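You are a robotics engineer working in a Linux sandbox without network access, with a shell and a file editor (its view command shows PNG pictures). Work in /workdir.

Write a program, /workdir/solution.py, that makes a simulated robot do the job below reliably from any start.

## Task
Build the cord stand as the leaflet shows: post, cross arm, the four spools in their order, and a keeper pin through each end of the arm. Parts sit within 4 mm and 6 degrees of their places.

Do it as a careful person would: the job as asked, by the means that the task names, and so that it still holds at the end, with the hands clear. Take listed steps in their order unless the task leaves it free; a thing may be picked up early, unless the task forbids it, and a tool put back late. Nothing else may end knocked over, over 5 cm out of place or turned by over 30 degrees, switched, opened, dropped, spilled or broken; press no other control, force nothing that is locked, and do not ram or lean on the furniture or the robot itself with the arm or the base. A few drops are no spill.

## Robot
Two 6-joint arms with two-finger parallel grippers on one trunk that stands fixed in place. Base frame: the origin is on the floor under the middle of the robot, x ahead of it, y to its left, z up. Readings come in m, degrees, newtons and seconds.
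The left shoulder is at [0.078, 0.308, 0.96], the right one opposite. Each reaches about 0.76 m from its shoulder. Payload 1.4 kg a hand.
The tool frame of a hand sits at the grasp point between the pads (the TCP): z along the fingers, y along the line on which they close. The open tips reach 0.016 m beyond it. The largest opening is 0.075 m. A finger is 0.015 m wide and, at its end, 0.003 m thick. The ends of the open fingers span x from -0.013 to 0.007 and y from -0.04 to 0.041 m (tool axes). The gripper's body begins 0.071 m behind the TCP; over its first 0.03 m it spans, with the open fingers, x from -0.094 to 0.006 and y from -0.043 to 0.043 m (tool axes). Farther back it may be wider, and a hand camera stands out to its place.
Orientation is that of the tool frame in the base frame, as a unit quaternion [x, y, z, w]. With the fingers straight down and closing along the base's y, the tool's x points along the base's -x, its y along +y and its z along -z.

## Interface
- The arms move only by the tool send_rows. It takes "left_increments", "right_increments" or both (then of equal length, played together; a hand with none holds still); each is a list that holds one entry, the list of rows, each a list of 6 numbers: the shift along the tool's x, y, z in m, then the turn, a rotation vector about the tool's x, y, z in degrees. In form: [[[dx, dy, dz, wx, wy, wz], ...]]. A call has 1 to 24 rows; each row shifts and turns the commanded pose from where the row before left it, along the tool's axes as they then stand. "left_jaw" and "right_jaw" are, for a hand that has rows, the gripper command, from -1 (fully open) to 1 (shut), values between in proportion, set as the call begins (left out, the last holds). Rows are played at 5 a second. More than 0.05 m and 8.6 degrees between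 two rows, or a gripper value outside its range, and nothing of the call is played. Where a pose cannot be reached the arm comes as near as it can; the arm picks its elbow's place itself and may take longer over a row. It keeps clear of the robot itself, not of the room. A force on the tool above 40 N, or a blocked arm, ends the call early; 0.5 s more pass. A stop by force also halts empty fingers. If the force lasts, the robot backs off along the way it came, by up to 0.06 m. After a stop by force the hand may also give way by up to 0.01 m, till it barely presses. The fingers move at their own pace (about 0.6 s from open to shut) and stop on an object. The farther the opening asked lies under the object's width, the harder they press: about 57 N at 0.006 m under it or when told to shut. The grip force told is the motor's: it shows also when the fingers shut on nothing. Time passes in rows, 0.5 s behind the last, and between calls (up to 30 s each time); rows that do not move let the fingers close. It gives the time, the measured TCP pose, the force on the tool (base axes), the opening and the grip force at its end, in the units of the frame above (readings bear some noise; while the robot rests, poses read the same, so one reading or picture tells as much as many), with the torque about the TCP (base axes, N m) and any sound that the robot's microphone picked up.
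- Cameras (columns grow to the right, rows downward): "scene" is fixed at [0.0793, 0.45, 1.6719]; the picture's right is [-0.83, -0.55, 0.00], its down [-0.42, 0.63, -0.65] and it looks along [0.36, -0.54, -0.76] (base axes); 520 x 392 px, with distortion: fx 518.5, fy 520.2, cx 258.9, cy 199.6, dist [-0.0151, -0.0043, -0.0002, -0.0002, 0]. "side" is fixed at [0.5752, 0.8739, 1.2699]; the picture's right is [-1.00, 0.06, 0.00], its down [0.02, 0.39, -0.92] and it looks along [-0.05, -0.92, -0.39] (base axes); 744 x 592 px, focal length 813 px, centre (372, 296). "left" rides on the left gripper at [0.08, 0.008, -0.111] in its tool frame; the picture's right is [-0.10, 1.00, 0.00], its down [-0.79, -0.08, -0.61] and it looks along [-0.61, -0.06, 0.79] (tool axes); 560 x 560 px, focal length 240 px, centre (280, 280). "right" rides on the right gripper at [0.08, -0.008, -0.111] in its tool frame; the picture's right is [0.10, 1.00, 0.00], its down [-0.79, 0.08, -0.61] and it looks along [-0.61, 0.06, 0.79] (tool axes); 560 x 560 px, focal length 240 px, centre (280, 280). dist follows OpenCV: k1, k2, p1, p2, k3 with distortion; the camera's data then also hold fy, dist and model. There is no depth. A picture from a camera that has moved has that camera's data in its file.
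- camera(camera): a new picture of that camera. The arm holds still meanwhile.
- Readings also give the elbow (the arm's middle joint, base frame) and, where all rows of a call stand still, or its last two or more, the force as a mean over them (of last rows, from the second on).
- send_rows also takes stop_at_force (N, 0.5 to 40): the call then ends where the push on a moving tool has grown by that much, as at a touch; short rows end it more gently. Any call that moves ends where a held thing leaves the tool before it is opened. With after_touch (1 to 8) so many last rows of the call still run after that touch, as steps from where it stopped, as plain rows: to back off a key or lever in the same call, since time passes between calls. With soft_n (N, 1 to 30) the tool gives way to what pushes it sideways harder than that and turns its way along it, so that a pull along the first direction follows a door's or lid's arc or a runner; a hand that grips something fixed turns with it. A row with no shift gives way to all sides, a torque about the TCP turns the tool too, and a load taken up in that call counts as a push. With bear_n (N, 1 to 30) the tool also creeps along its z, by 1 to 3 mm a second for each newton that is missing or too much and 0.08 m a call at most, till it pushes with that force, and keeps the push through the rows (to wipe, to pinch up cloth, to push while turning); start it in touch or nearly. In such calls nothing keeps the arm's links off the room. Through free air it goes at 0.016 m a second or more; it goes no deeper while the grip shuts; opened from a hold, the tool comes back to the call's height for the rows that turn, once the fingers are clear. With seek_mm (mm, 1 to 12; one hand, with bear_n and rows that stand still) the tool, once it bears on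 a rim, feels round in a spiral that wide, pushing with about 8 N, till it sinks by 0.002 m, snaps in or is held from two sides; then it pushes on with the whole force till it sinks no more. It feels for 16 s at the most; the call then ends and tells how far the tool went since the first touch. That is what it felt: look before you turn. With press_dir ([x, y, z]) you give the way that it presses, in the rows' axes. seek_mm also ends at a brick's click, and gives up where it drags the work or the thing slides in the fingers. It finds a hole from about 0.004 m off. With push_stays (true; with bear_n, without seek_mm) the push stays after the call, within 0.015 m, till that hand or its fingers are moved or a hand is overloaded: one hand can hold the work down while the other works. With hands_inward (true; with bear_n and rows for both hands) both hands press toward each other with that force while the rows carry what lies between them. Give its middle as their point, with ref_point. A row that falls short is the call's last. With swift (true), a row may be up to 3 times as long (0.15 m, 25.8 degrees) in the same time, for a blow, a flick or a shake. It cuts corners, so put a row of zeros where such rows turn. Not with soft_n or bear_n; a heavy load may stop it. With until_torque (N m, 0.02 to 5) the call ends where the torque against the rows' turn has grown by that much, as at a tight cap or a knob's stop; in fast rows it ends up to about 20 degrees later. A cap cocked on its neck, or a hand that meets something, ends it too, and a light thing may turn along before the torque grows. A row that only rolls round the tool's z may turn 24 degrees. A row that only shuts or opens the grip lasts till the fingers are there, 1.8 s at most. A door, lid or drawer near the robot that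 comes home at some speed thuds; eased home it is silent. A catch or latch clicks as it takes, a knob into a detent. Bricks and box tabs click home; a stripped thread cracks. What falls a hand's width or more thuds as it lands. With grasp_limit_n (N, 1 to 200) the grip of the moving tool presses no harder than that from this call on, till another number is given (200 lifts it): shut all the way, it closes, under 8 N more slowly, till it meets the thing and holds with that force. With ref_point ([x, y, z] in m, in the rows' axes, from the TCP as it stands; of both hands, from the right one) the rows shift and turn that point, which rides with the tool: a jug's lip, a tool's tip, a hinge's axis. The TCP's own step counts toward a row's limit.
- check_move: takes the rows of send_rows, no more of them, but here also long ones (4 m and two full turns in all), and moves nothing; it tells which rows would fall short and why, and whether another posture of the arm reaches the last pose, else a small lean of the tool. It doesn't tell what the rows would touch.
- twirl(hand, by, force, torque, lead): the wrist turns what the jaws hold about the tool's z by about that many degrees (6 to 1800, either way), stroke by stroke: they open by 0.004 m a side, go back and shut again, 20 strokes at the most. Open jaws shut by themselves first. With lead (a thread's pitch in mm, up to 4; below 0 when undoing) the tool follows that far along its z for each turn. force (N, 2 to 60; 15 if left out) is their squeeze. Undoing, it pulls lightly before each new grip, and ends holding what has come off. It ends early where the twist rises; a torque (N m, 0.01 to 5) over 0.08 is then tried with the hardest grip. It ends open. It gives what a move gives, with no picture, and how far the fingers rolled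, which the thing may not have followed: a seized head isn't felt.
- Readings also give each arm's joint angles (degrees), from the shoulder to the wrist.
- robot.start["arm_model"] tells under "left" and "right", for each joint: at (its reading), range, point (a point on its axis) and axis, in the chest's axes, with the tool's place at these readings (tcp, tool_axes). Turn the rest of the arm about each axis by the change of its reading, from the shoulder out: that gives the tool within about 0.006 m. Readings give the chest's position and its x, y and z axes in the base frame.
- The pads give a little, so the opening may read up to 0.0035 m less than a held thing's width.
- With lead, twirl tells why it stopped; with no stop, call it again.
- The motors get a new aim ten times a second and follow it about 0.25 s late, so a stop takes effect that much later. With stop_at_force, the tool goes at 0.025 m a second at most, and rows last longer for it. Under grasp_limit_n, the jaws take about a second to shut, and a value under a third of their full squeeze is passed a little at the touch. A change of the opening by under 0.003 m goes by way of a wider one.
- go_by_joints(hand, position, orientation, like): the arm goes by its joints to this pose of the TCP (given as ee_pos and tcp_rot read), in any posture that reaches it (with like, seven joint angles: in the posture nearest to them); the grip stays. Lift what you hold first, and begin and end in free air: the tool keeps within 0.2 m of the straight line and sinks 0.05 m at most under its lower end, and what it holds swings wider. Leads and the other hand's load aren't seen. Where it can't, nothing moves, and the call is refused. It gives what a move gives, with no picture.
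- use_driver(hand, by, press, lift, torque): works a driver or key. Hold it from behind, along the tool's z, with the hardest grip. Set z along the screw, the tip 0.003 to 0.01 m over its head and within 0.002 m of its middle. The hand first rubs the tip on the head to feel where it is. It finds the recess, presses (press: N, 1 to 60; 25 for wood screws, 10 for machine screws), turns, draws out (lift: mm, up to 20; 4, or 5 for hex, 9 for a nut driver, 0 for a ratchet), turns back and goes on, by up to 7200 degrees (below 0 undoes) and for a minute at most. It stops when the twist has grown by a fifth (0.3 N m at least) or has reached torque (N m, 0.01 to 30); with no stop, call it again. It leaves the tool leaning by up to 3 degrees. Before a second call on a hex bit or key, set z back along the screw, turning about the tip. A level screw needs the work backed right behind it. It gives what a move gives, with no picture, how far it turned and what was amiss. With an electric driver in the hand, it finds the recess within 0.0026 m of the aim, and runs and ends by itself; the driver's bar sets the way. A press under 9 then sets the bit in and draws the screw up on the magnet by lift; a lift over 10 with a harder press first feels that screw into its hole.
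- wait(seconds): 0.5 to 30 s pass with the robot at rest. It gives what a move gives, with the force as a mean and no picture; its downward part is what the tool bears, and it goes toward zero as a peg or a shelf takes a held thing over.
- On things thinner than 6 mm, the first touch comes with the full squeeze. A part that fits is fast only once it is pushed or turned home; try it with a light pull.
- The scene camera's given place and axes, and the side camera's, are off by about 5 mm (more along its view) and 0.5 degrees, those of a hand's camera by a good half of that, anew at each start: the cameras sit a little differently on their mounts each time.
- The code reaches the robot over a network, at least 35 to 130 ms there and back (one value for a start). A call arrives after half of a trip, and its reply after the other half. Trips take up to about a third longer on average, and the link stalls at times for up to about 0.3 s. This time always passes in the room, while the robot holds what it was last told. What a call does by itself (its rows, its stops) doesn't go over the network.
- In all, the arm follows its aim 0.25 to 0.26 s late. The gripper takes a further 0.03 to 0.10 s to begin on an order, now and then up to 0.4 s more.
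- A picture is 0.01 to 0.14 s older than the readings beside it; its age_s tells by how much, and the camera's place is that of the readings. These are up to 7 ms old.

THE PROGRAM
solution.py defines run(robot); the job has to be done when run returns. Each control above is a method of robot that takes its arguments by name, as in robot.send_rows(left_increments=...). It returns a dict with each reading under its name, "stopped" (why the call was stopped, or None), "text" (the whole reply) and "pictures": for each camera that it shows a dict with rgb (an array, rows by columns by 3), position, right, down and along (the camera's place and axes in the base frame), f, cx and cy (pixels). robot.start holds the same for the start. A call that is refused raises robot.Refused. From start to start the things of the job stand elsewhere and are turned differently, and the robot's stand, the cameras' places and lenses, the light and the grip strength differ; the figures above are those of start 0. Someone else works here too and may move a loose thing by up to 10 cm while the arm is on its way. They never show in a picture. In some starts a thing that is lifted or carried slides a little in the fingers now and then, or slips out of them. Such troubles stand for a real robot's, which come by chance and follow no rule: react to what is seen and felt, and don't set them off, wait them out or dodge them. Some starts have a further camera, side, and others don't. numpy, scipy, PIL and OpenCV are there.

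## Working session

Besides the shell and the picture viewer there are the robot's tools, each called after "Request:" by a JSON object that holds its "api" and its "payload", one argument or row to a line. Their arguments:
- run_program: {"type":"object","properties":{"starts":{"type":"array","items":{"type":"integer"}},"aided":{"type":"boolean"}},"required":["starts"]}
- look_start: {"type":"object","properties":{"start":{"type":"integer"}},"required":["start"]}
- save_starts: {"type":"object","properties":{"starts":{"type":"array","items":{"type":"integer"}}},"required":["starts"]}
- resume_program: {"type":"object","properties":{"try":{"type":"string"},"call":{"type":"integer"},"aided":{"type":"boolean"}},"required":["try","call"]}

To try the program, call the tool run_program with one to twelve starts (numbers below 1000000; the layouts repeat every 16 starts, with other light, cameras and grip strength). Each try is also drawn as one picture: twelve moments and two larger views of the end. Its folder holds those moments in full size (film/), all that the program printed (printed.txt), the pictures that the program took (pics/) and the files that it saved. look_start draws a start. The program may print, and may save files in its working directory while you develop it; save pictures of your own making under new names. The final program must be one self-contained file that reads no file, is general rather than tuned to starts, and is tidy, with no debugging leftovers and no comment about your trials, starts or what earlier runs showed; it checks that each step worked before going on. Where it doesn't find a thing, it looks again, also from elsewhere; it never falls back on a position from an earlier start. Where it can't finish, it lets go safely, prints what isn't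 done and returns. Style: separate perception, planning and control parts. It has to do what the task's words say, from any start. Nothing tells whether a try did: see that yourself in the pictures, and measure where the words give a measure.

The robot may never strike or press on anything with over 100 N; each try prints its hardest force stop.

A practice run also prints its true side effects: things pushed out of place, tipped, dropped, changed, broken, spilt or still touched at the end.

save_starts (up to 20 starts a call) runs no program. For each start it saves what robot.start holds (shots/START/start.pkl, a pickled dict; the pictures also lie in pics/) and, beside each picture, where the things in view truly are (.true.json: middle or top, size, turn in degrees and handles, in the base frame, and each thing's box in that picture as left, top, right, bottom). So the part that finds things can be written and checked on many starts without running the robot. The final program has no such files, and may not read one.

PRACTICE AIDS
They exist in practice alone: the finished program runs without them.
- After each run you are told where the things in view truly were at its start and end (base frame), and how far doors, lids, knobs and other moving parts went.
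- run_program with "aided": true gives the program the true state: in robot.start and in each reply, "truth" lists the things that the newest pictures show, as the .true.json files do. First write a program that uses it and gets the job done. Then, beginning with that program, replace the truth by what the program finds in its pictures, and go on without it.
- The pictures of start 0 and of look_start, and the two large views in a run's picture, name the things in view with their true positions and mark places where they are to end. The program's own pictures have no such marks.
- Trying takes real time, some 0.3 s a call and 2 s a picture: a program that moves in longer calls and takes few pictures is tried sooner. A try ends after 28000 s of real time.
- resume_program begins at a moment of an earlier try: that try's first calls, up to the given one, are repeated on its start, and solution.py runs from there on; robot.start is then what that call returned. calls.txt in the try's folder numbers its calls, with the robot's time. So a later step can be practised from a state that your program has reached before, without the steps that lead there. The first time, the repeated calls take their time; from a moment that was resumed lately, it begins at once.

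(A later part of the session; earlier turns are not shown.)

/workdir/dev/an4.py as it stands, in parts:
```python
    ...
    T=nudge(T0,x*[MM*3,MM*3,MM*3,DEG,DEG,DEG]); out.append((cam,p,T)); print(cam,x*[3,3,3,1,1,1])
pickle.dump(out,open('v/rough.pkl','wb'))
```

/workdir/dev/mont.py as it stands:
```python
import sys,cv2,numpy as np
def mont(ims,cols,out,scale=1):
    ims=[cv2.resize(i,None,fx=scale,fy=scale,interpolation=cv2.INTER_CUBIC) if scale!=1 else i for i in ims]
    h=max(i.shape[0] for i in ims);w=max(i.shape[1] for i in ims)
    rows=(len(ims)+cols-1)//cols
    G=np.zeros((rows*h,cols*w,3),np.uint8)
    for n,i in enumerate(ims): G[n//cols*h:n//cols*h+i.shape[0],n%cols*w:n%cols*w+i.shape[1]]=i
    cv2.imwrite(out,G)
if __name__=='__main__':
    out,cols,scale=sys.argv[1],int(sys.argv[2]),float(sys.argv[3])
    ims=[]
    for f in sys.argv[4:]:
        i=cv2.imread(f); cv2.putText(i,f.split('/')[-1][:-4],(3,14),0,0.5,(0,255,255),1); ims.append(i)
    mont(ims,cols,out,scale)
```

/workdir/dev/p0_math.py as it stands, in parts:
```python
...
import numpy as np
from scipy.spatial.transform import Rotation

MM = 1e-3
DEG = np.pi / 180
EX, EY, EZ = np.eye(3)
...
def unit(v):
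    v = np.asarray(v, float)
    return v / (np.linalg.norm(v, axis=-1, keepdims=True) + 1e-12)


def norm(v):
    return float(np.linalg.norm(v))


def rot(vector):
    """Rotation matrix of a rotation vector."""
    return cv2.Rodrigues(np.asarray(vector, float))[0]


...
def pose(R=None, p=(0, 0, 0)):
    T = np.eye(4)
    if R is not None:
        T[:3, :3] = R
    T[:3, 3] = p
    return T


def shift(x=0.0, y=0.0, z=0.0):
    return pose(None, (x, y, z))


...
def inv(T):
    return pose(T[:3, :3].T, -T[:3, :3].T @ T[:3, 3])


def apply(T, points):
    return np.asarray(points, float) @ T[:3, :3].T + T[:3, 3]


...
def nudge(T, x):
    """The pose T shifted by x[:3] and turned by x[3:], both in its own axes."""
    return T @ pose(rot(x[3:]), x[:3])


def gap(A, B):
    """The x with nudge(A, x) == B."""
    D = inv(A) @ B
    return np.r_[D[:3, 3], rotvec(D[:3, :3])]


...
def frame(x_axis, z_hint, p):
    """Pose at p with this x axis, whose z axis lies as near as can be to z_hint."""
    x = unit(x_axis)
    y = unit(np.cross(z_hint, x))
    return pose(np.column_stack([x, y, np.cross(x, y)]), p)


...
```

View /workdir/v/a.png

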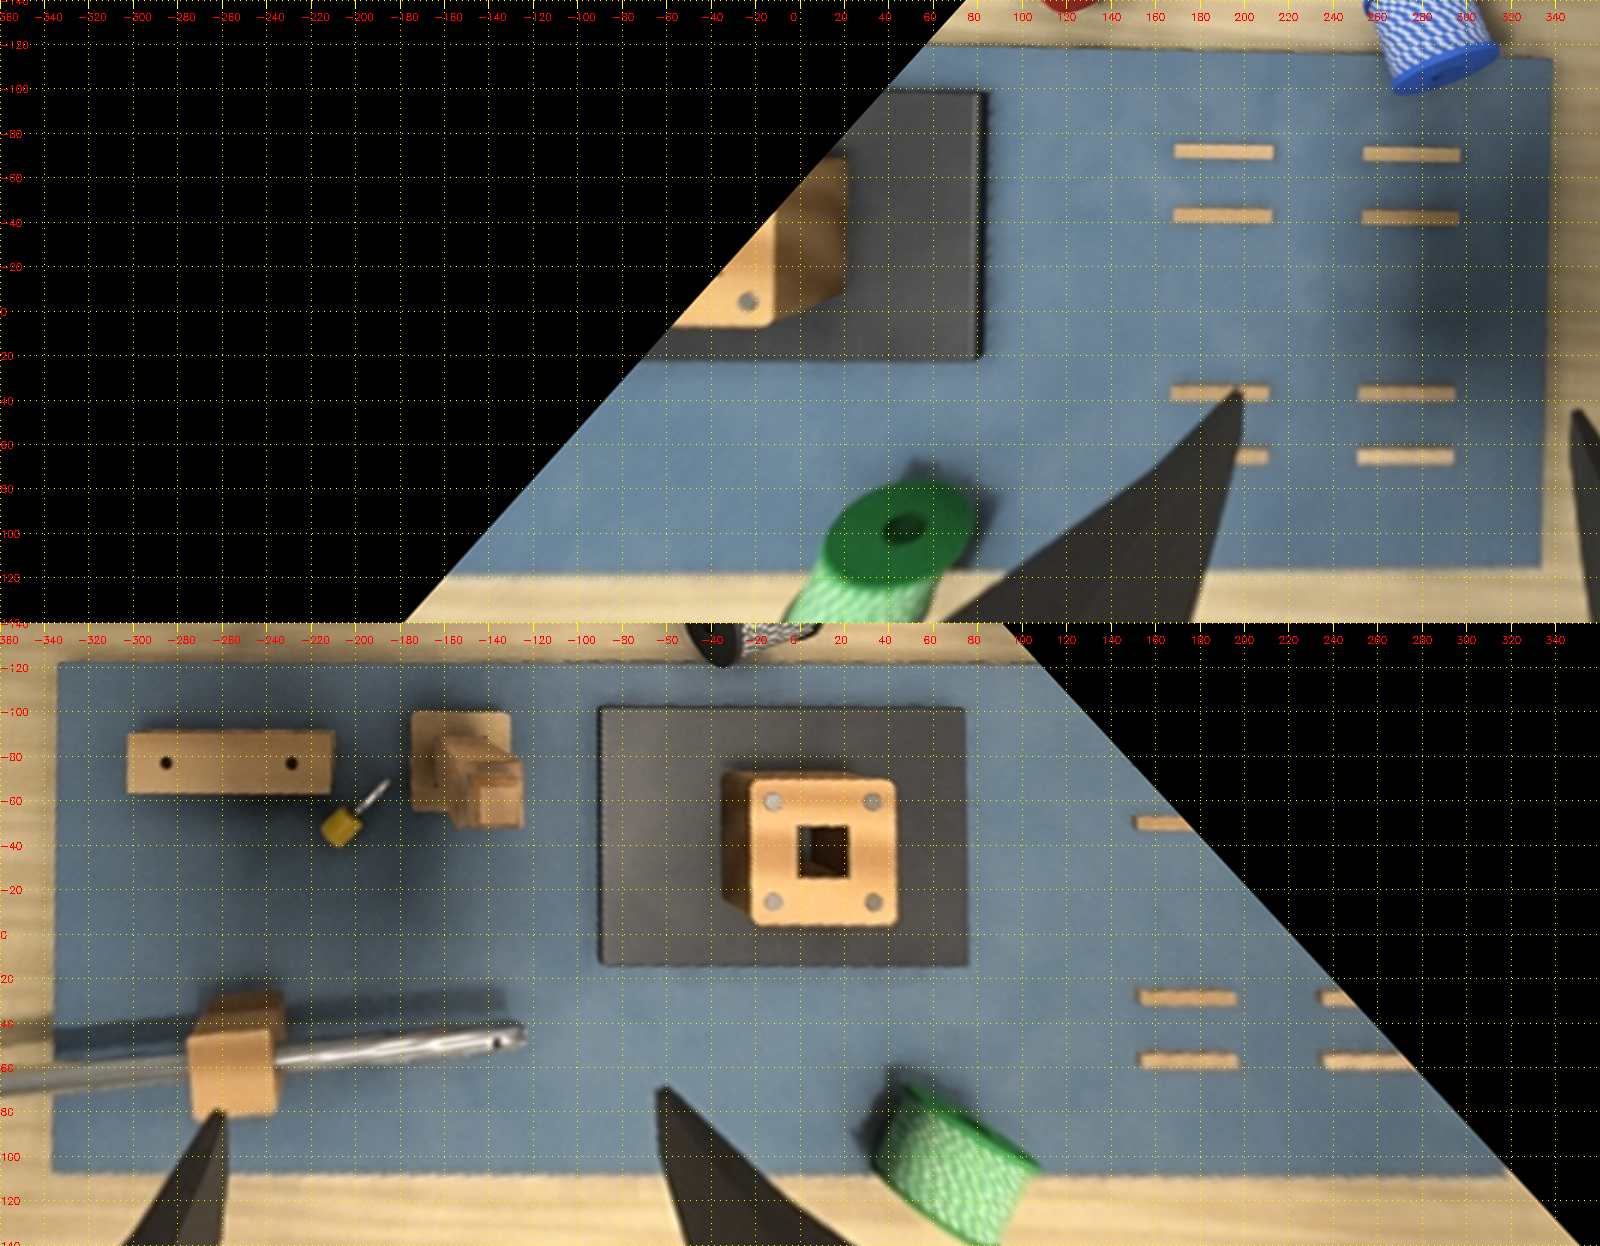

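```bash
cd /workdir; cat > dev/p2_shapes.py <<'E'


# ----------------------------------------------------------------------------
# Shapes: what the parts look like and what room they take
# ----------------------------------------------------------------------------

(ANY, TABLE, BOARD, WOOD, PLATE, STEEL, HOLE, YELLOW, HAND,
 RED, BLACK, BLUE, GREEN, RED_CORD, BLACK_CORD, BLUE_CORD, GREEN_CORD) = range(17)


class Solid:
    """A convex solid, normals . x <= offsets, of one material."""

    def __init__(self, corners, stuff):
        planes = np.unique(ConvexHull(corners).equations.round(7), axis=0)
        self.normals, self.offsets = planes[:, :3], -planes[:, 3]
        self.centre = (corners.min(0) + corners.max(0)) / 2
        self.radius = np.linalg.norm(corners - self.centre, axis=1).max()
        self.stuff = stuff

    def entry(self, origin, rays):
        """How far each unit ray from the origin runs before it enters; inf for a miss."""
        rate = rays @ self.normals.T
        t = (self.offsets - self.normals @ origin) / np.where(np.abs(rate) < 1e-9, 1e-9, rate)
        near = np.where(rate < 0, t, -np.inf).max(1)
        far = np.where(rate < 0, np.inf, t).min(1)
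        return np.where((near < far) & (near > 0), near, np.inf)

    def distance(self, points):
        """A lower bound of the distance to each point, negative inside."""
        return (points @ self.normals.T - self.offsets).max(1)


def _outline(hx, hy, r):
    """Corners of a rounded rectangle, counter-clockwise."""
    n = 12 if r >= min(hx, hy) - 1e-9 else (4 if r > 0 else 0)
    corners = []
    for k, (sx, sy) in enumerate(((1, 1), (-1, 1), (-1, -1), (1, -1))):
        for a in (k + np.linspace(0, 1, n + 1)) * np.pi / 2:
            corners.append((sx * (hx - r) + r * np.cos(a), sy * (hy - r) + r * np.sin(a)))
    corners = np.array(corners)
    return corners[np.linalg.norm(corners - np.roll(corners, 1, 0), axis=1) > 1e-9]


class Shape:
    """Edge samples and solids of one rigid thing. Builders take millimetres."""

    def __init__(self, spacing=2.0):
        self.spacing = spacing
        self.solids = []
        self._samples = []

    def _edge(self, a, b, face1, face2, out, stuff, always):
        n = max(1, round(norm(b - a) / self.spacing))
        for t in (np.arange(n) + 0.5) / n:
            self._samples.append(np.r_[(a + t * (b - a)) * MM, unit(b - a), face1, face2, out,
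                                       norm(b - a) / n * MM, stuff, always])

    def prism(self, centre, hx, hy, z0, z1, stuff, r=0.0, taper=1.0, axes=np.eye(3), rims=(), edges=True):
        """A rounded rectangle drawn out along z. Rims 0 and 1 show even when both faces do."""
        ring = _outline(hx, hy, r)
        low = np.c_[ring, np.full(len(ring), z0)] @ axes.T + centre
        high = np.c_[ring * taper, np.full(len(ring), z1)] @ axes.T + centre
        every = 3 if len(ring) >= 48 else 1
        self.solids.append(Solid(np.vstack([low[::every], high[::every]]) * MM, stuff))
        if not edges:
            return
        up = axes[:, 2]
        sides = unit(np.cross(np.roll(low, -1, 0) - low, high - low))
        for i, side in enumerate(sides):
            j = (i + 1) % len(ring)
            self._edge(low[i], low[j], side, -up, side - up, stuff, 0 in rims)
            self._edge(high[i], high[j], side, up, side + up, stuff, 1 in rims)
            self._edge(low[i], high[i], sides[i - 1], side, sides[i - 1] + side, stuff, False)

    def cylinder(self, centre, radius, z0, z1, stuff, **more):
        self.prism(centre, radius, radius, z0, z1, stuff, r=radius, **more)

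    def mark(self, points, normals, stuff):
        """A closed outline on a surface, such as the mouth of a hole."""
        normals = np.broadcast_to(normals, points.shape)
        for i, (a, b) in enumerate(zip(points, np.roll(points, -1, 0))):
            self._edge(a, b, normals[i], normals[i], unit((a + b) / 2 - points.mean(0)), stuff, 2)

    def flat_mark(self, centre, half, r, normal, stuff):
        ring = _outline(half, half, r)[::2 if r else 1]
        self.mark(np.c_[ring, np.zeros(len(ring))] + centre, np.array(normal, float), stuff)

    def done(self):
        s = np.array(self._samples).reshape(-1, 18)
        self.points, self.tangents, self.face1, self.face2, self.out = (s[:, i:i + 3] for i in range(0, 15, 3))
        self.lengths, self.stuff = s[:, 15], s[:, 16].astype(int)
        self.always, self.marked = s[:, 17] > 0, s[:, 17] > 1
        return self


ALONG_X = np.column_stack([EY, EZ, EX])
ALONG_MINUS_X = np.column_stack([EZ, EY, -EX])
ORIGIN = np.zeros(3)
E
cat > dev/models_cal.py <<'E'
D0=dict(board_t=9,strip_y1=195,strip_y2=280,strip_x=55,strip_xc=0,strip_dx=14.4,strip_w=3,strip_l=22,strip_h=2,
 blk_x=-75,blk_y=-255,blk_hx=14,blk_hy=45,blk_h=24,blk_hole=27.5,blk_hr=3,
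 hold_h=22,hold_z=14,hold_r=4,
 plate_t=6,plate_hx=60,plate_hy=85,fb_h=31,fb_r=5,fb_z=36,sock=11.6,screw=21,screw_r=4,screw_z=36.3,
 post_h=11,post_r=1.2,post_z=106,ten_h=7,ten_z=121,ten_taper=.72,post_top=124,
 hub_hx=17,hub_hy=17,hub_z=38,rod_z=28,rod_r=6,rod_l=117,rod_end=124,rod_taper=.55,hole_x=110,hole_r=2.7,
 fl_r=24,fl_t=3,sp_l=20,cord_r=22.5,bore=7.5,
 head_r=6.5,head_l=15,head_top=0.,shaft_r=2,shaft_l=33,tip_l=38,tip_taper=.5)
def board_shape(D):
    s=Shape(4); s.prism(ORIGIN,120,340,-D['board_t'],0,BOARD,rims=(1,))
    s._samples=[x for x in s._samples if x[2]>-1e-6]
    for y in(D['strip_y1'],D['strip_y2']):
        for x in(-1,1):
            for d in(-1,1): s.prism(np.array([D['strip_xc']+x*D['strip_x']+d*D['strip_dx'],y,0]),D['strip_w'],D['strip_l'],0,D['strip_h'],WOOD)
    s.prism(np.array([D['blk_x'],D['blk_y'],0]),D['blk_hx'],D['blk_hy'],0,D['blk_h'],WOOD)
    for d in(-1,1): s.flat_mark([D['blk_x'],D['blk_y']+d*D['blk_hole'],D['blk_h']],D['blk_hr'],D['blk_hr'],EZ,HOLE)
    s.prism(np.array([-75,-150,0]),D['hold_h'],D['hold_h'],0,D['hold_z'],WOOD,r=D['hold_r'])
    return s.done()
def foot_shape(D):
    s=Shape(3); s.prism(ORIGIN,D['plate_hx'],D['plate_hy'],0,D['plate_t'],PLATE)
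    s.prism(ORIGIN,D['fb_h'],D['fb_h'],D['plate_t'],D['fb_z'],WOOD,r=D['fb_r'])
    s.flat_mark([0,0,D['fb_z']],D['sock'],0,EZ,HOLE)
    for a in(-1,1):
        for b in(-1,1): s.flat_mark([a*D['screw'],b*D['screw'],D['screw_z']],D['screw_r'],D['screw_r'],EZ,STEEL)
    return s.done()
def post_shape(D):
    s=Shape(2); s.prism(ORIGIN,D['post_h'],D['post_h'],0,D['post_z'],WOOD,r=D['post_r'])
    s.prism(ORIGIN,D['ten_h'],D['ten_h'],D['post_z'],D['ten_z'],WOOD)
    s.prism(ORIGIN,D['ten_h'],D['ten_h'],D['ten_z'],D['post_top'],WOOD,taper=D['ten_taper'])
    return s.done()
def arm_shape(D):
    s=Shape(2); s.prism(ORIGIN,D['hub_hx'],D['hub_hy'],0,D['hub_z'],WOOD)
    c=np.array([0,0,D['rod_z']])
    for sg,ax in((1,ALONG_X),(-1,ALONG_MINUS_X)):
        s.cylinder(c,D['rod_r'],0,D['rod_l'],STEEL,axes=ax); s.cylinder(c,D['rod_r'],D['rod_l'],D['rod_end'],STEEL,axes=ax,taper=D['rod_taper'])
        a=np.arange(16)*np.pi/8; x,y=D['hole_r']*np.cos(a),D['hole_r']*np.sin(a); z=np.sqrt(D['rod_r']**2-y*y)
        for up in(1,-1): s.mark(np.c_[x+sg*D['hole_x'],y,up*z]+c,unit(np.c_[0*x,y,up*z]),HOLE)
    return s.done()
def spool_shape(D,stuff):
    s=Shape(2.5)
    s.cylinder(ORIGIN,D['cord_r'],D['fl_t']-D['sp_l'],D['sp_l']-D['fl_t'],stuff+4)
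    for sg,ax in((1,np.eye(3)),(-1,np.diag([1.,-1,-1]))):
        s.cylinder(ORIGIN,D['fl_r'],D['sp_l']-D['fl_t'],D['sp_l'],stuff,axes=ax)
        s.flat_mark([0,0,sg*D['sp_l']],D['bore'],D['bore'],sg*EZ,HOLE)
    return s.done()
def pin_shape(D):
    s=Shape(1.5); ax=np.diag([1.,-1,-1]); c=np.array([0,0,19.])
    s.cylinder(c,D['head_r']-1,D['head_top'],D['head_top']+1,YELLOW,axes=ax,taper=D['head_r']/(D['head_r']-1))
    s.cylinder(c,D['head_r'],D['head_top']+1,D['head_l']-1,YELLOW,axes=ax)
    s.cylinder(c,D['head_r'],D['head_l']-1,D['head_l'],YELLOW,axes=ax,taper=(D['head_r']-1)/D['head_r'])
    s.cylinder(c,D['shaft_r'],D['head_l'],D['shaft_l'],STEEL,axes=ax)
    s.cylinder(c,D['shaft_r'],D['shaft_l'],D['tip_l'],STEEL,axes=ax,taper=D['tip_taper'])
    return s.done()
E
cat > dev/p4_fit.py <<'E'


# ----------------------------------------------------------------------------
# Perception: fitting shapes to pictures
# ----------------------------------------------------------------------------

def spread(*sigmas):
    """Covariance of a pose from three sigmas in mm and three in degrees, in its own axes."""
    return np.diag((np.array(sigmas, float) * np.repeat([MM, DEG], 3)) ** 2)


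class Node:
    """A rigid frame placed relative to a parent, with the covariance of that placement."""

    def __init__(self, T, parent=None, shape=None, cov=None):
        self.T, self.parent, self.shape, self.cov = T, parent, shape, cov

    def world(self):
        return self.T if self.parent is None else self.parent.world() @ self.T

    def chain(self):
        return [self] + ([] if self.parent is None else self.parent.chain())


def cast(things, origin, rays):
    """Distance, material and index of the thing that each unit ray meets first."""
    depth = np.full(len(rays), np.inf)
    stuff = np.full(len(rays), ANY)
    owner = np.full(len(rays), -1)
    for index, thing in enumerate(things):
        T = thing.world()
        eye, local = apply(inv(T), origin), rays @ T[:3, :3]
        for solid in thing.shape.solids:
            to = solid.centre - eye
            some = np.flatnonzero(to @ to - (local @ to) ** 2 < solid.radius ** 2)
            if len(some):
                t = solid.entry(eye, local[some])
                nearer = t < depth[some]
                hit = some[nearer]
                depth[hit], stuff[hit], owner[hit] = t[nearer], solid.stuff, index
    return depth, stuff, owner


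class View:
    """A picture, its lens and the node that carries the camera."""

    def __init__(self, picture, eye):
        self.eye = eye
        self.f = picture["f"]
        self.centre = np.array([picture["cx"], picture["cy"]]) - 0.5
        rgb = picture["rgb"].astype(np.float32)
        if "dist" in picture:
            lens = np.array([[self.f, 0, self.centre[0]], [0, picture["fy"], self.centre[1]], [0, 0, 1]])
            square = lens.copy()
            square[1, 1] = self.f
            rgb = cv2.undistort(rgb, lens, np.array(picture["dist"], float), None, square)
        self.rgb = rgb
        self.size = np.array(rgb.shape[1::-1])
        self.white = np.zeros(3)
        self._odds = {}

    def project(self, points):
        """Pixels and depths of world points."""
        local = apply(inv(self.eye.world()), points)
        return self.centre + self.f * local[..., :2] / np.maximum(local[..., 2:], 1e-3), local[..., 2]

    def rays(self, pixels):
        """The camera's place and the unit rays through pixels, in the world."""
        T = self.eye.world()
        flat = (np.asarray(pixels, float) - self.centre) / self.f
        return T[:3, 3], unit(np.concatenate([flat, np.ones_like(flat[..., :1])], -1) @ T[:3, :3].T)

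    def inside(self, pixels, border=3):
        return ((pixels >= border) & (pixels <= self.size - 1 - border)).all(-1)

    def tones(self):
        """Per pixel: log brightness and two log colour ratios, the light's own taken out."""
        log = np.log(cv2.GaussianBlur(self.rgb, (0, 0), 0.6) + 10)
        return np.dstack([log.mean(2), log[..., 0] - log[..., 1], log[..., 2] - log[..., 1]]) - self.white

    def set_white(self, white):
        self.white = white
        self._odds = {}

    def odds(self, stuff):
        """Per pixel: how much likelier its colour is on this material than on just anything (log)."""
        if not self._odds:
            self._odds = {"tones": self.tones().astype(np.float32), ANY: np.zeros(self.rgb.shape[:2], np.float32)}
        if stuff not in self._odds:
            self._odds[stuff] = colour_odds(self._odds["tones"], stuff)
        return self._odds[stuff]


def sample(image, pixels):
    """Bilinear samples of an image at a 2-d array of pixels."""
    pixels = pixels.astype(np.float32)
    return cv2.remap(image, pixels[..., 0], pixels[..., 1], cv2.INTER_LINEAR, borderMode=cv2.BORDER_REPLICATE)


class Edges:
    """The edge samples of one thing that a view should show, and where it does show them."""

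    def __init__(self, view, thing, scene):
        self.view, self.thing = view, thing
        shape, T = thing.shape, thing.world()
        origin = view.eye.world()[:3, 3]
        sight = unit(apply(inv(T), origin) - shape.points)
        facing1, facing2 = (sight * shape.face1).sum(1), (sight * shape.face2).sum(1)
        keep = ((facing1 > 0) != (facing2 > 0)) | (shape.always & (facing1 > 0) & (facing2 > 0))
        keep &= ~shape.marked | (facing1 > 0.25)
        index = np.flatnonzero(keep)
        pixels, depth = view.project(apply(T, shape.points[index]))
        seen = view.inside(pixels) & (depth > 0.03)
        index, pixels = index[seen], pixels[seen]
        points = shape.points[index]
        along = view.project(apply(T, points + 1e-4 * shape.tangents[index]))[0] - pixels
        outward = view.project(apply(T, points + 1e-4 * shape.out[index]))[0] - pixels
        span = np.linalg.norm(along, axis=1) * shape.lengths[index] / 1e-4
        normals = unit(along[:, ::-1] * [1, -1])
        normals *= np.where((normals * outward).sum(1) < 0, -1, 1)[:, None]
        rays = view.rays(np.vstack([pixels, pixels - 1.2 * normals, pixels + 2.5 * normals]))[1]
        reach, stuff, owner = (a.reshape(3, -1) for a in cast(scene, origin, rays))
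        distance = np.linalg.norm(apply(T, points) - origin, axis=1)
        own, marked = shape.stuff[index], shape.marked[index]
        good = (reach[0] > distance - 1.5 * MM) & (marked | (stuff[2] != own))
        good &= marked | (reach[2] > distance - 4 * MM) & (reach[1] > distance - 20 * MM)
        good &= ~marked | (owner[2] == owner[0]) | (reach[2] > distance)
        self.index, self.points, self.normals = index[good], points[good], normals[good]
        self.inner, self.outer = own[good], stuff[2][good]
        self.weights = np.minimum(span[good], 8) / 8
        self.found = pixels[good]
        self.trust = np.zeros(len(self.index))

    def residuals(self):
        pixels = self.view.project(apply(self.thing.world(), self.points))[0]
        return ((self.found - pixels) * self.normals).sum(1)

    def jacobian(self, free):
        """Motion of the samples across their edges, in pixels per nudge of each free node."""
        eye = self.view.eye.world()
        points = apply(self.thing.world(), self.points)
        local = apply(inv(eye), points)
        z = local[:, 2:]
        pull = np.c_[self.normals, -(self.normals * local[:, :2]).sum(1, keepdims=True) / z]
        pull = (self.view.f / z * pull) @ eye[:3, :3].T
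        J = np.zeros((len(points), 6 * len(free)))
        for i, node in enumerate(free):
            sign = (node in self.thing.chain()) - (node in self.view.eye.chain())
            if sign:
                T = node.world()
                J[:, 6 * i:6 * i + 3] = sign * pull @ T[:3, :3]
                J[:, 6 * i + 3:6 * i + 6] = sign * np.cross(points - T[:3, 3], pull) @ T[:3, :3]
        return J

    def search(self, sigmas):
        """Look across each edge, about as far as its place is uncertain, for the colour step."""
        if not len(self.points):
            return
        view, rows = self.view, np.arange(len(self.points))
        pixels = view.project(apply(self.thing.world(), self.points))[0]
        reach = int(np.clip(2.5 * np.percentile(sigmas, 90), 3, 24)) + 3
        steps = np.arange(-2 * reach, 2 * reach + 1) / 2
        lines = pixels[:, None] + steps[:, None] * self.normals[:, None]
        side = self.normals[:, None, ::-1] * [1, -1]
        colour = (sample(view.rgb, lines - side) + sample(view.rgb, lines) + sample(view.rgb, lines + side)) / 3
        slope = np.zeros(colour.shape[:2])
        slope[:, 2:-2] = np.linalg.norm(colour[:, 4:] - colour[:, :-4] + colour[:, 3:-1] - colour[:, 1:-3], axis=2)
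        contrast = slope / (colour.mean(2) + 40)
        match = np.zeros_like(slope)
        for stuff in np.union1d(self.inner, self.outer):
            sign = (self.inner == stuff).astype(int) - (self.outer == stuff)
            some = np.flatnonzero(sign)
            if len(some):
                match[some] += sign[some, None] * sample(view.odds(stuff), lines[some])
        match = np.tanh(match / 2)
        step = np.zeros_like(slope)
        step[:, 5:-5] = (match[:, :-10] + match[:, 2:-8] - match[:, 8:-2] - match[:, 10:]) / 4
        peak = np.zeros(slope.shape, bool)
        peak[:, 5:-5] = (slope[:, 5:-5] >= slope[:, 4:-6]) & (slope[:, 5:-5] > slope[:, 6:-4])
        plain = ((self.inner == STEEL) | (self.outer == STEEL))[:, None]
        merit = np.clip(np.where(plain, 0.4 + 0.6 * step, 0.05 + step), 0, 1) * np.clip(contrast / 0.3, 0, 1)
        score = peak * merit * np.exp(-0.5 * (steps / (1.0 + 1.5 * sigmas[:, None])) ** 2)
        best = np.clip(score.argmax(1), 1, len(steps) - 2)
        before, at, after = slope[rows, best - 1], slope[rows, best], slope[rows, best + 1]
        offset = steps[best] + np.clip(0.25 * (after - before) / (2 * at - before - after + 1e-6), -0.25, 0.25)
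        self.found = pixels + offset[:, None] * self.normals
        self.trust = np.where(score[rows, best] > 0.01, merit[rows, best], 0) * view.inside(self.found, 1)

    def support(self):
        """Share of the expected outline that the picture shows in its place, and that outline's length."""
        total = self.weights.sum()
        agree = (np.abs(self.residuals()) < 1.0) & (self.trust > 0.2)
        return (self.weights @ agree / total if total else 0.0), 8 * total


EDGE_NOISE = 0.5


def fit(sightings, free, rounds=5):
    """Move the free nodes so that the outlines meet the pictures; their covariances are the priors.

    sightings lists (view, things to fit, everything in that view). Returns the edges as last
    matched and the covariance of each free node after the fit.
    """
    means = [node.T.copy() for node in free]
    prior = block_diag(*[np.linalg.inv(node.cov) for node in free])
    doubt = block_diag(*[node.cov for node in free])
    sets, information = [], prior
    for k in range(rounds):
        sets = [Edges(view, thing, scene) for view, things, scene in sightings for thing in things]
        J = np.vstack([edges.jacobian(free) for edges in sets])
        sigmas = np.sqrt(((J @ doubt) * J).sum(1))
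        for edges, part in zip(sets, np.split(sigmas, np.cumsum([len(e.points) for e in sets])[:-1])):
            edges.search(part)
        weights = np.concatenate([edges.weights * edges.trust for edges in sets]) / EDGE_NOISE ** 2
        for scale in (1.0, 0.5, 0.25, 0.12):
            residuals = np.concatenate([edges.residuals() for edges in sets])
            w = weights / (1 + (residuals / (0.5 + scale * sigmas)) ** 2) ** 2
            information = prior + J.T @ (J * w[:, None])
            back = np.concatenate([gap(node.T, mean) for node, mean in zip(free, means)])
            x = np.linalg.solve(information, J.T @ (w * residuals) + prior @ back)
            for node, part in zip(free, x.reshape(-1, 6)):
                node.T = nudge(node.T, part)
        doubt = 0.2 * doubt + np.linalg.inv(information)
    after = np.linalg.inv(information)
    return sets, [after[6 * i:6 * i + 6, 6 * i:6 * i + 6] for i in range(len(free))]
E
cat > dev/colour0.py <<'E'
# rough first colour table: rgb mean, sigma (brightness, chroma)
_C={TABLE:((200,178,130),.35,.08),BOARD:((88,118,145),.45,.08),WOOD:((175,125,70),.5,.13),PLATE:((75,72,75),.5,.06),STEEL:((150,145,140),.6,.12),HOLE:((25,18,12),.5,.3),YELLOW:((215,170,25),.45,.25),HAND:((40,40,40),.5,.07),
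RED:((180,40,35),.45,.25),BLACK:((35,33,33),.5,.08),BLUE:((50,85,175),.45,.18),GREEN:((40,125,50),.45,.22),RED_CORD:((200,110,100),.45,.3),BLACK_CORD:((95,92,88),.7,.07),BLUE_CORD:((120,140,190),.45,.17),GREEN_CORD:((120,175,120),.45,.2)}
def colour_odds(t,stuff):
    c,sl,sc=_C[stuff]; l=np.log(np.array(c)+10.); m=np.array([l.mean(),l[0]-l[1],l[2]-l[1]]); s=np.array([sl,sc,sc])
    d=(((t-m)/s)**2).sum(-1)
    return np.log(np.exp(-d/2)*(0.8*0.5*0.5/s.prod())+0.05).astype(np.float32)
E
sed -i 's/^from scipy.spatial.transform import Rotation/from scipy.linalg import block_diag\nfrom scipy.spatial import ConvexHull\nfrom scipy.spatial.transform import Rotation/' dev/p0_math.py
cat dev/p0_math.py dev/p1_kin.py dev/p2_shapes.py dev/models_cal.py dev/colour0.py dev/p4_fit.py > dev/lib.py
cat > dev/draw.py <<'E'
import cv2,numpy as np
from lib import apply
def draw(view,sets,scale=2,box=None):
    im=cv2.resize(np.uint8(np.clip(view.rgb,0,255))[...,::-1],None,fx=scale,fy=scale,interpolation=cv2.INTER_CUBIC).copy()
    for e in sets:
        if e.view is not view or not len(e.points): continue
        p=view.project(apply(e.thing.world(),e.points))[0]; r=e.residuals()
        for a,b,t,x in zip(p,e.found,e.trust,r):
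            a=np.int32(((a+.5)*scale-.5)*16); b=np.int32(((b+.5)*scale-.5)*16)
            col=(0,255,0) if t>.2 and abs(x)<1 else (0,0,255) if t>.2 else (255,0,255)
            if t>.2 and abs(x)>=1: cv2.line(im,a,b,col,1,cv2.LINE_AA,4)
            cv2.circle(im,a,12,col,-1,cv2.LINE_AA,4)
    if box is not None:
        x,y,r=box; im=cv2.copyMakeBorder(im,*[r*scale]*4,0); x=int(np.clip(x,0,view.size[0]));y=int(np.clip(y,0,view.size[1])); im=im[y*scale:(y+2*r)*scale,x*scale:(x+2*r)*scale]
    return im
E
cat > dev/cal1.py <<'E'
import sys,pickle,time; sys.path.insert(0,'dev')
from lib import *
from mont import mont
from draw import draw
np.set_printoptions(precision=2,suppress=True,linewidth=200)
out=pickle.load(open('v/rough.pkl','rb'))
D=dict(D0)
def yaw(a): return rot([0,0,a*DEG])
def lying(a): return frame([0,0,1],[np.cos(a*DEG),np.sin(a*DEG),0],ORIGIN)[:3,:3]
def hand_shape():
    s=Shape()
    for sg in(1,-1):
        s.solids.append(Solid(np.array([[7,36*sg,17],[-13,36*sg,17],[7,42*sg,17],[-13,42*sg,17],[8,36*sg,-73],[-94,36*sg,-73],[8,66*sg,-73],[-94,66*sg,-73]])*MM,HAND))
    s.prism(np.array([-44,0,0]),55,62,-200,-68,HAND,edges=False)
    return s.done()
HS=hand_shape()
MOUNT={'left':pose(rot(np.array([-28.42,-31.32,91.75])*DEG),[.080,.008,-.1117]),'right':pose(rot(np.array([-30.6,-27.7,81.1])*DEG),[.080,-.008,-.1117])}
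tb=Shape(); tb.prism(np.array([300,0,0]),500,900,-40,-9,TABLE,edges=False); tb.done()
def build(D):
    return dict(board=board_shape(D),foot=foot_shape(D),post=post_shape(D),arm=arm_shape(D),pin1=pin_shape(D),pin2=pin_shape(D),**{n:spool_shape(D,s) for n,s in(('red',RED),('black',BLACK),('blue',BLUE),('green',GREEN))})
S=build(D)
N=dict(board=Node(shift(.475,-.025,.749)),foot=Node(shift(.435,-.025,.749)),post=Node(shift(.4,-.175,.749)),arm=Node(pose(yaw(-85),[.527,-.272,.749])),
 pin1=Node(pose(lying(-45),[.423,-.221,.7555])),pin2=Node(shift(.319,-.268,.759)),red=Node(pose(lying(-125),[.309,.096,.764])),black=Node(pose(lying(109),[.328,-.045,.764])),
 green=Node(pose(lying(-27),[.572,.036,.773])),blue=Node(pose(lying(22)@rot([0,15*DEG,0]),[.345,.257,.769])))
for k in N: N[k].shape=S[k]
table=Node(N['board'].T,None,tb)
views=[]
for cam,p,T in out:
    eye=Node(T,None,None,spread(5,5,5,1.5,1.5,1.5)); v=View(p,eye); v.cam=cam; v.hand=Node(inv(MOUNT[cam]),eye,HS); views.append(v)
if __name__=='__main__':
    ims=[]
    for i,v in enumerate(views):
        t=time.time()
        scene=list(N.values())+[table,v.hand]
        sets,cov=fit([(v,[N['board'],N['foot']],scene)],[v.eye])
        print(i,[np.array(e.support()) for e in sets],np.sqrt(np.diag(cov[0]))/np.repeat([MM,DEG],3),round(time.time()-t,2))
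        sets=[Edges(v,n,scene) for n in N.values()]
        for e in sets: e.search(np.full(len(e.points),1.))
        ims.append(draw(v,sets)[:760])
    pickle.dump([v.eye.T for v in views],open('v/cam1.pkl','wb'))
    mont([ims[i] for i in(4,10,15,20)],2,'v/a.png',0.85)
E
python3 dev/cal1.py
```

```text
0 [array([  0.7 , 899.19]), array([   0.55, 1537.4 ])] [0.14 0.19 0.12 0.05 0.05 0.03] 0.17
1 [array([   0.64, 1256.9 ]), array([   0.48, 1554.26])] [0.15 0.15 0.07 0.04 0.04 0.02] 0.15
2 [array([  0.7 , 827.93]), array([   0.47, 1328.2 ])] [0.21 0.16 0.15 0.04 0.06 0.05] 0.15
3 [array([  0.67, 832.75]), array([   0.64, 1305.98])] [0.19 0.25 0.16 0.07 0.07 0.05] 0.14
4 [array([   0.71, 1436.24]), array([   0.67, 1018.03])] [0.28 0.34 0.15 0.07 0.04 0.03] 0.16
5 [array([  0.84, 586.12]), array([  0.59, 930.98])] [0.43 0.3  0.23 0.06 0.06 0.04] 0.14
6 [array([  0.88, 805.58]), array([  0.7 , 518.64])] [0.47 0.47 0.23 0.08 0.06 0.09] 0.17
7 [array([  0.77, 825.29]), array([  0.63, 302.03])] [0.45 0.37 0.21 0.09 0.07 0.05] 0.12
8 [array([  0.97, 469.12]), array([0., 0.])] [2.48 3.53 4.64 0.88 0.43 0.12] 0.07
9 [array([  0.98, 291.16]), array([0., 0.])] [3.22 3.14 4.16 0.5  0.56 0.8 ] 0.06
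10 [array([   0.68, 1534.42]), array([  0.9 , 181.91])] [0.24 0.22 0.11 0.06 0.05 0.04] 0.13
11 [array([   0.52, 1101.71]), array([0., 0.])] [0.36 0.38 0.21 0.14 0.11 0.08] 0.11
12 [array([  0.6 , 700.78]), array([  0.88, 376.78])] [0.42 0.43 0.24 0.14 0.09 0.05] 0.15
13 [array([   0.62, 1328.88]), array([  0.82, 189.98])] [0.23 0.21 0.1  0.06 0.05 0.03] 0.12
14 [array([  0.79, 440.64]), array([   0.49, 1156.65])] [0.27 0.3  0.17 0.05 0.07 0.06] 0.15
15 [array([  0.73, 685.63]), array([  0.48, 906.89])] [0.22 0.31 0.14 0.07 0.05 0.03] 0.17
16 [array([   0.75, 1598.56]), array([  0.47, 405.32])] [0.35 0.26 0.12 0.07 0.07 0.04] 0.13
17 [array([  0.97, 431.02]), array([ 1.  , 87.66])] [3.78 2.54 1.49 0.85 0.24 0.42] 0.09
18 [array([   0.9 , 1051.64]), array([0., 0.])] [0.55 0.29 0.34 0.07 0.13 0.07] 0.1
19 [array([   0.72, 1399.37]), array([  0.36, 556.7 ])] [0.24 0.48 0.25 0.1  0.05 0.04] 0.16
20 [array([  0.88, 863.05]), array([   0.51, 1421.2 ])] [0.17 0.19 0.1  0.05 0.04 0.03] 0.15
21 [array([  0.95, 699.18]), array([   0.68, 1384.95])] [0.16 0.18 0.1  0.05 0.04 0.05] 0.15
22 [array([   0.72, 1247.08]), array([  0.84, 529.42])] [0.51 0.67 0.28 0.1  0.06 0.03] 0.16
23 [array([  0.85, 864.43]), array([  0.65, 449.4 ])] [0.75 0.94 0.31 0.13 0.08 0.04] 0.16
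24 [array([   0.59, 1001.16]), array([  0.87, 702.43])] [0.81 0.68 0.49 0.1  0.11 0.04] 0.17
25 [array([   0.52, 1350.85]), array([  0.68, 718.46])] [0.65 0.69 0.42 0.11 0.09 0.05] 0.16
26 [array([   0.5 , 1316.65]), array([  0.62, 460.21])] [0.5  0.49 0.27 0.09 0.09 0.04] 0.16
27 [array([   0.53, 1790.81]), array([   0.77, 1129.46])] [0.28 0.28 0.12 0.06 0.04 0.03] 0.17
28 [array([   0.5 , 1333.47]), array([  0.7 , 363.68])] [0.45 0.42 0.23 0.09 0.09 0.04] 0.13
29 [array([   0.57, 1056.53]), array([  0.85, 716.73])] [0.76 0.68 0.47 0.1  0.1  0.04] 0.16
30 [array([  0.98, 286.67]), array([0., 0.])] [4.99 4.57 4.48 0.91 1.01 1.11] 0.06
31 [array([   0.73, 1438.89]), array([  0.82, 874.3 ])] [0.46 0.57 0.26 0.1  0.06 0.04] 0.17
32 [array([   0.62, 1884.79]), array([   0.71, 1051.62])] [0.22 0.5  0.15 0.09 0.03 0.02] 0.17
33 [array([   0.71, 1498.93]), array([   0.51, 1053.8 ])] [0.18 0.26 0.09 0.06 0.03 0.02] 0.15
34 [array([   0.64, 2017.22]), array([   0.69, 1019.29])] [0.23 0.49 0.14 0.09 0.03 0.02] 0.17
35 [array([   0.77, 1228.87]), array([  0.75, 934.87])] [0.39 0.45 0.17 0.08 0.06 0.03] 0.16
36 [array([   0.79, 1057.13]), array([  0.72, 316.82])] [0.48 0.54 0.31 0.12 0.09 0.05] 0.14
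37 [array([  0.85, 957.4 ]), array([  0.94, 163.73])] [0.31 0.33 0.2  0.09 0.07 0.04] 0.12
38 [array([  0.92, 707.12]), array([  0.72, 501.1 ])] [0.31 0.25 0.13 0.07 0.07 0.03] 0.1
39 [array([  0.96, 564.  ]), array([0., 0.])] [0.91 2.89 0.65 0.69 0.23 0.08] 0.1
40 [array([  0.48, 390.32]), array([0., 0.])] [3.37 4.25 4.85 0.82 0.6  0.65] 0.06
41 [array([  0.66, 595.86]), array([  0.65, 642.38])] [0.57 0.53 0.48 0.09 0.1  0.04] 0.18
42 [array([  1.  , 153.53]), array([  0.67, 281.98])] [2.08 1.03 1.58 0.2  0.48 0.13] 0.15
43 [array([  0.68, 580.82]), array([  0.79, 626.68])] [0.66 0.59 0.55 0.09 0.1  0.04] 0.17
44 [array([  0.5 , 565.79]), array([  0.78, 591.69])] [0.86 0.77 0.61 0.15 0.13 0.07] 0.16
```

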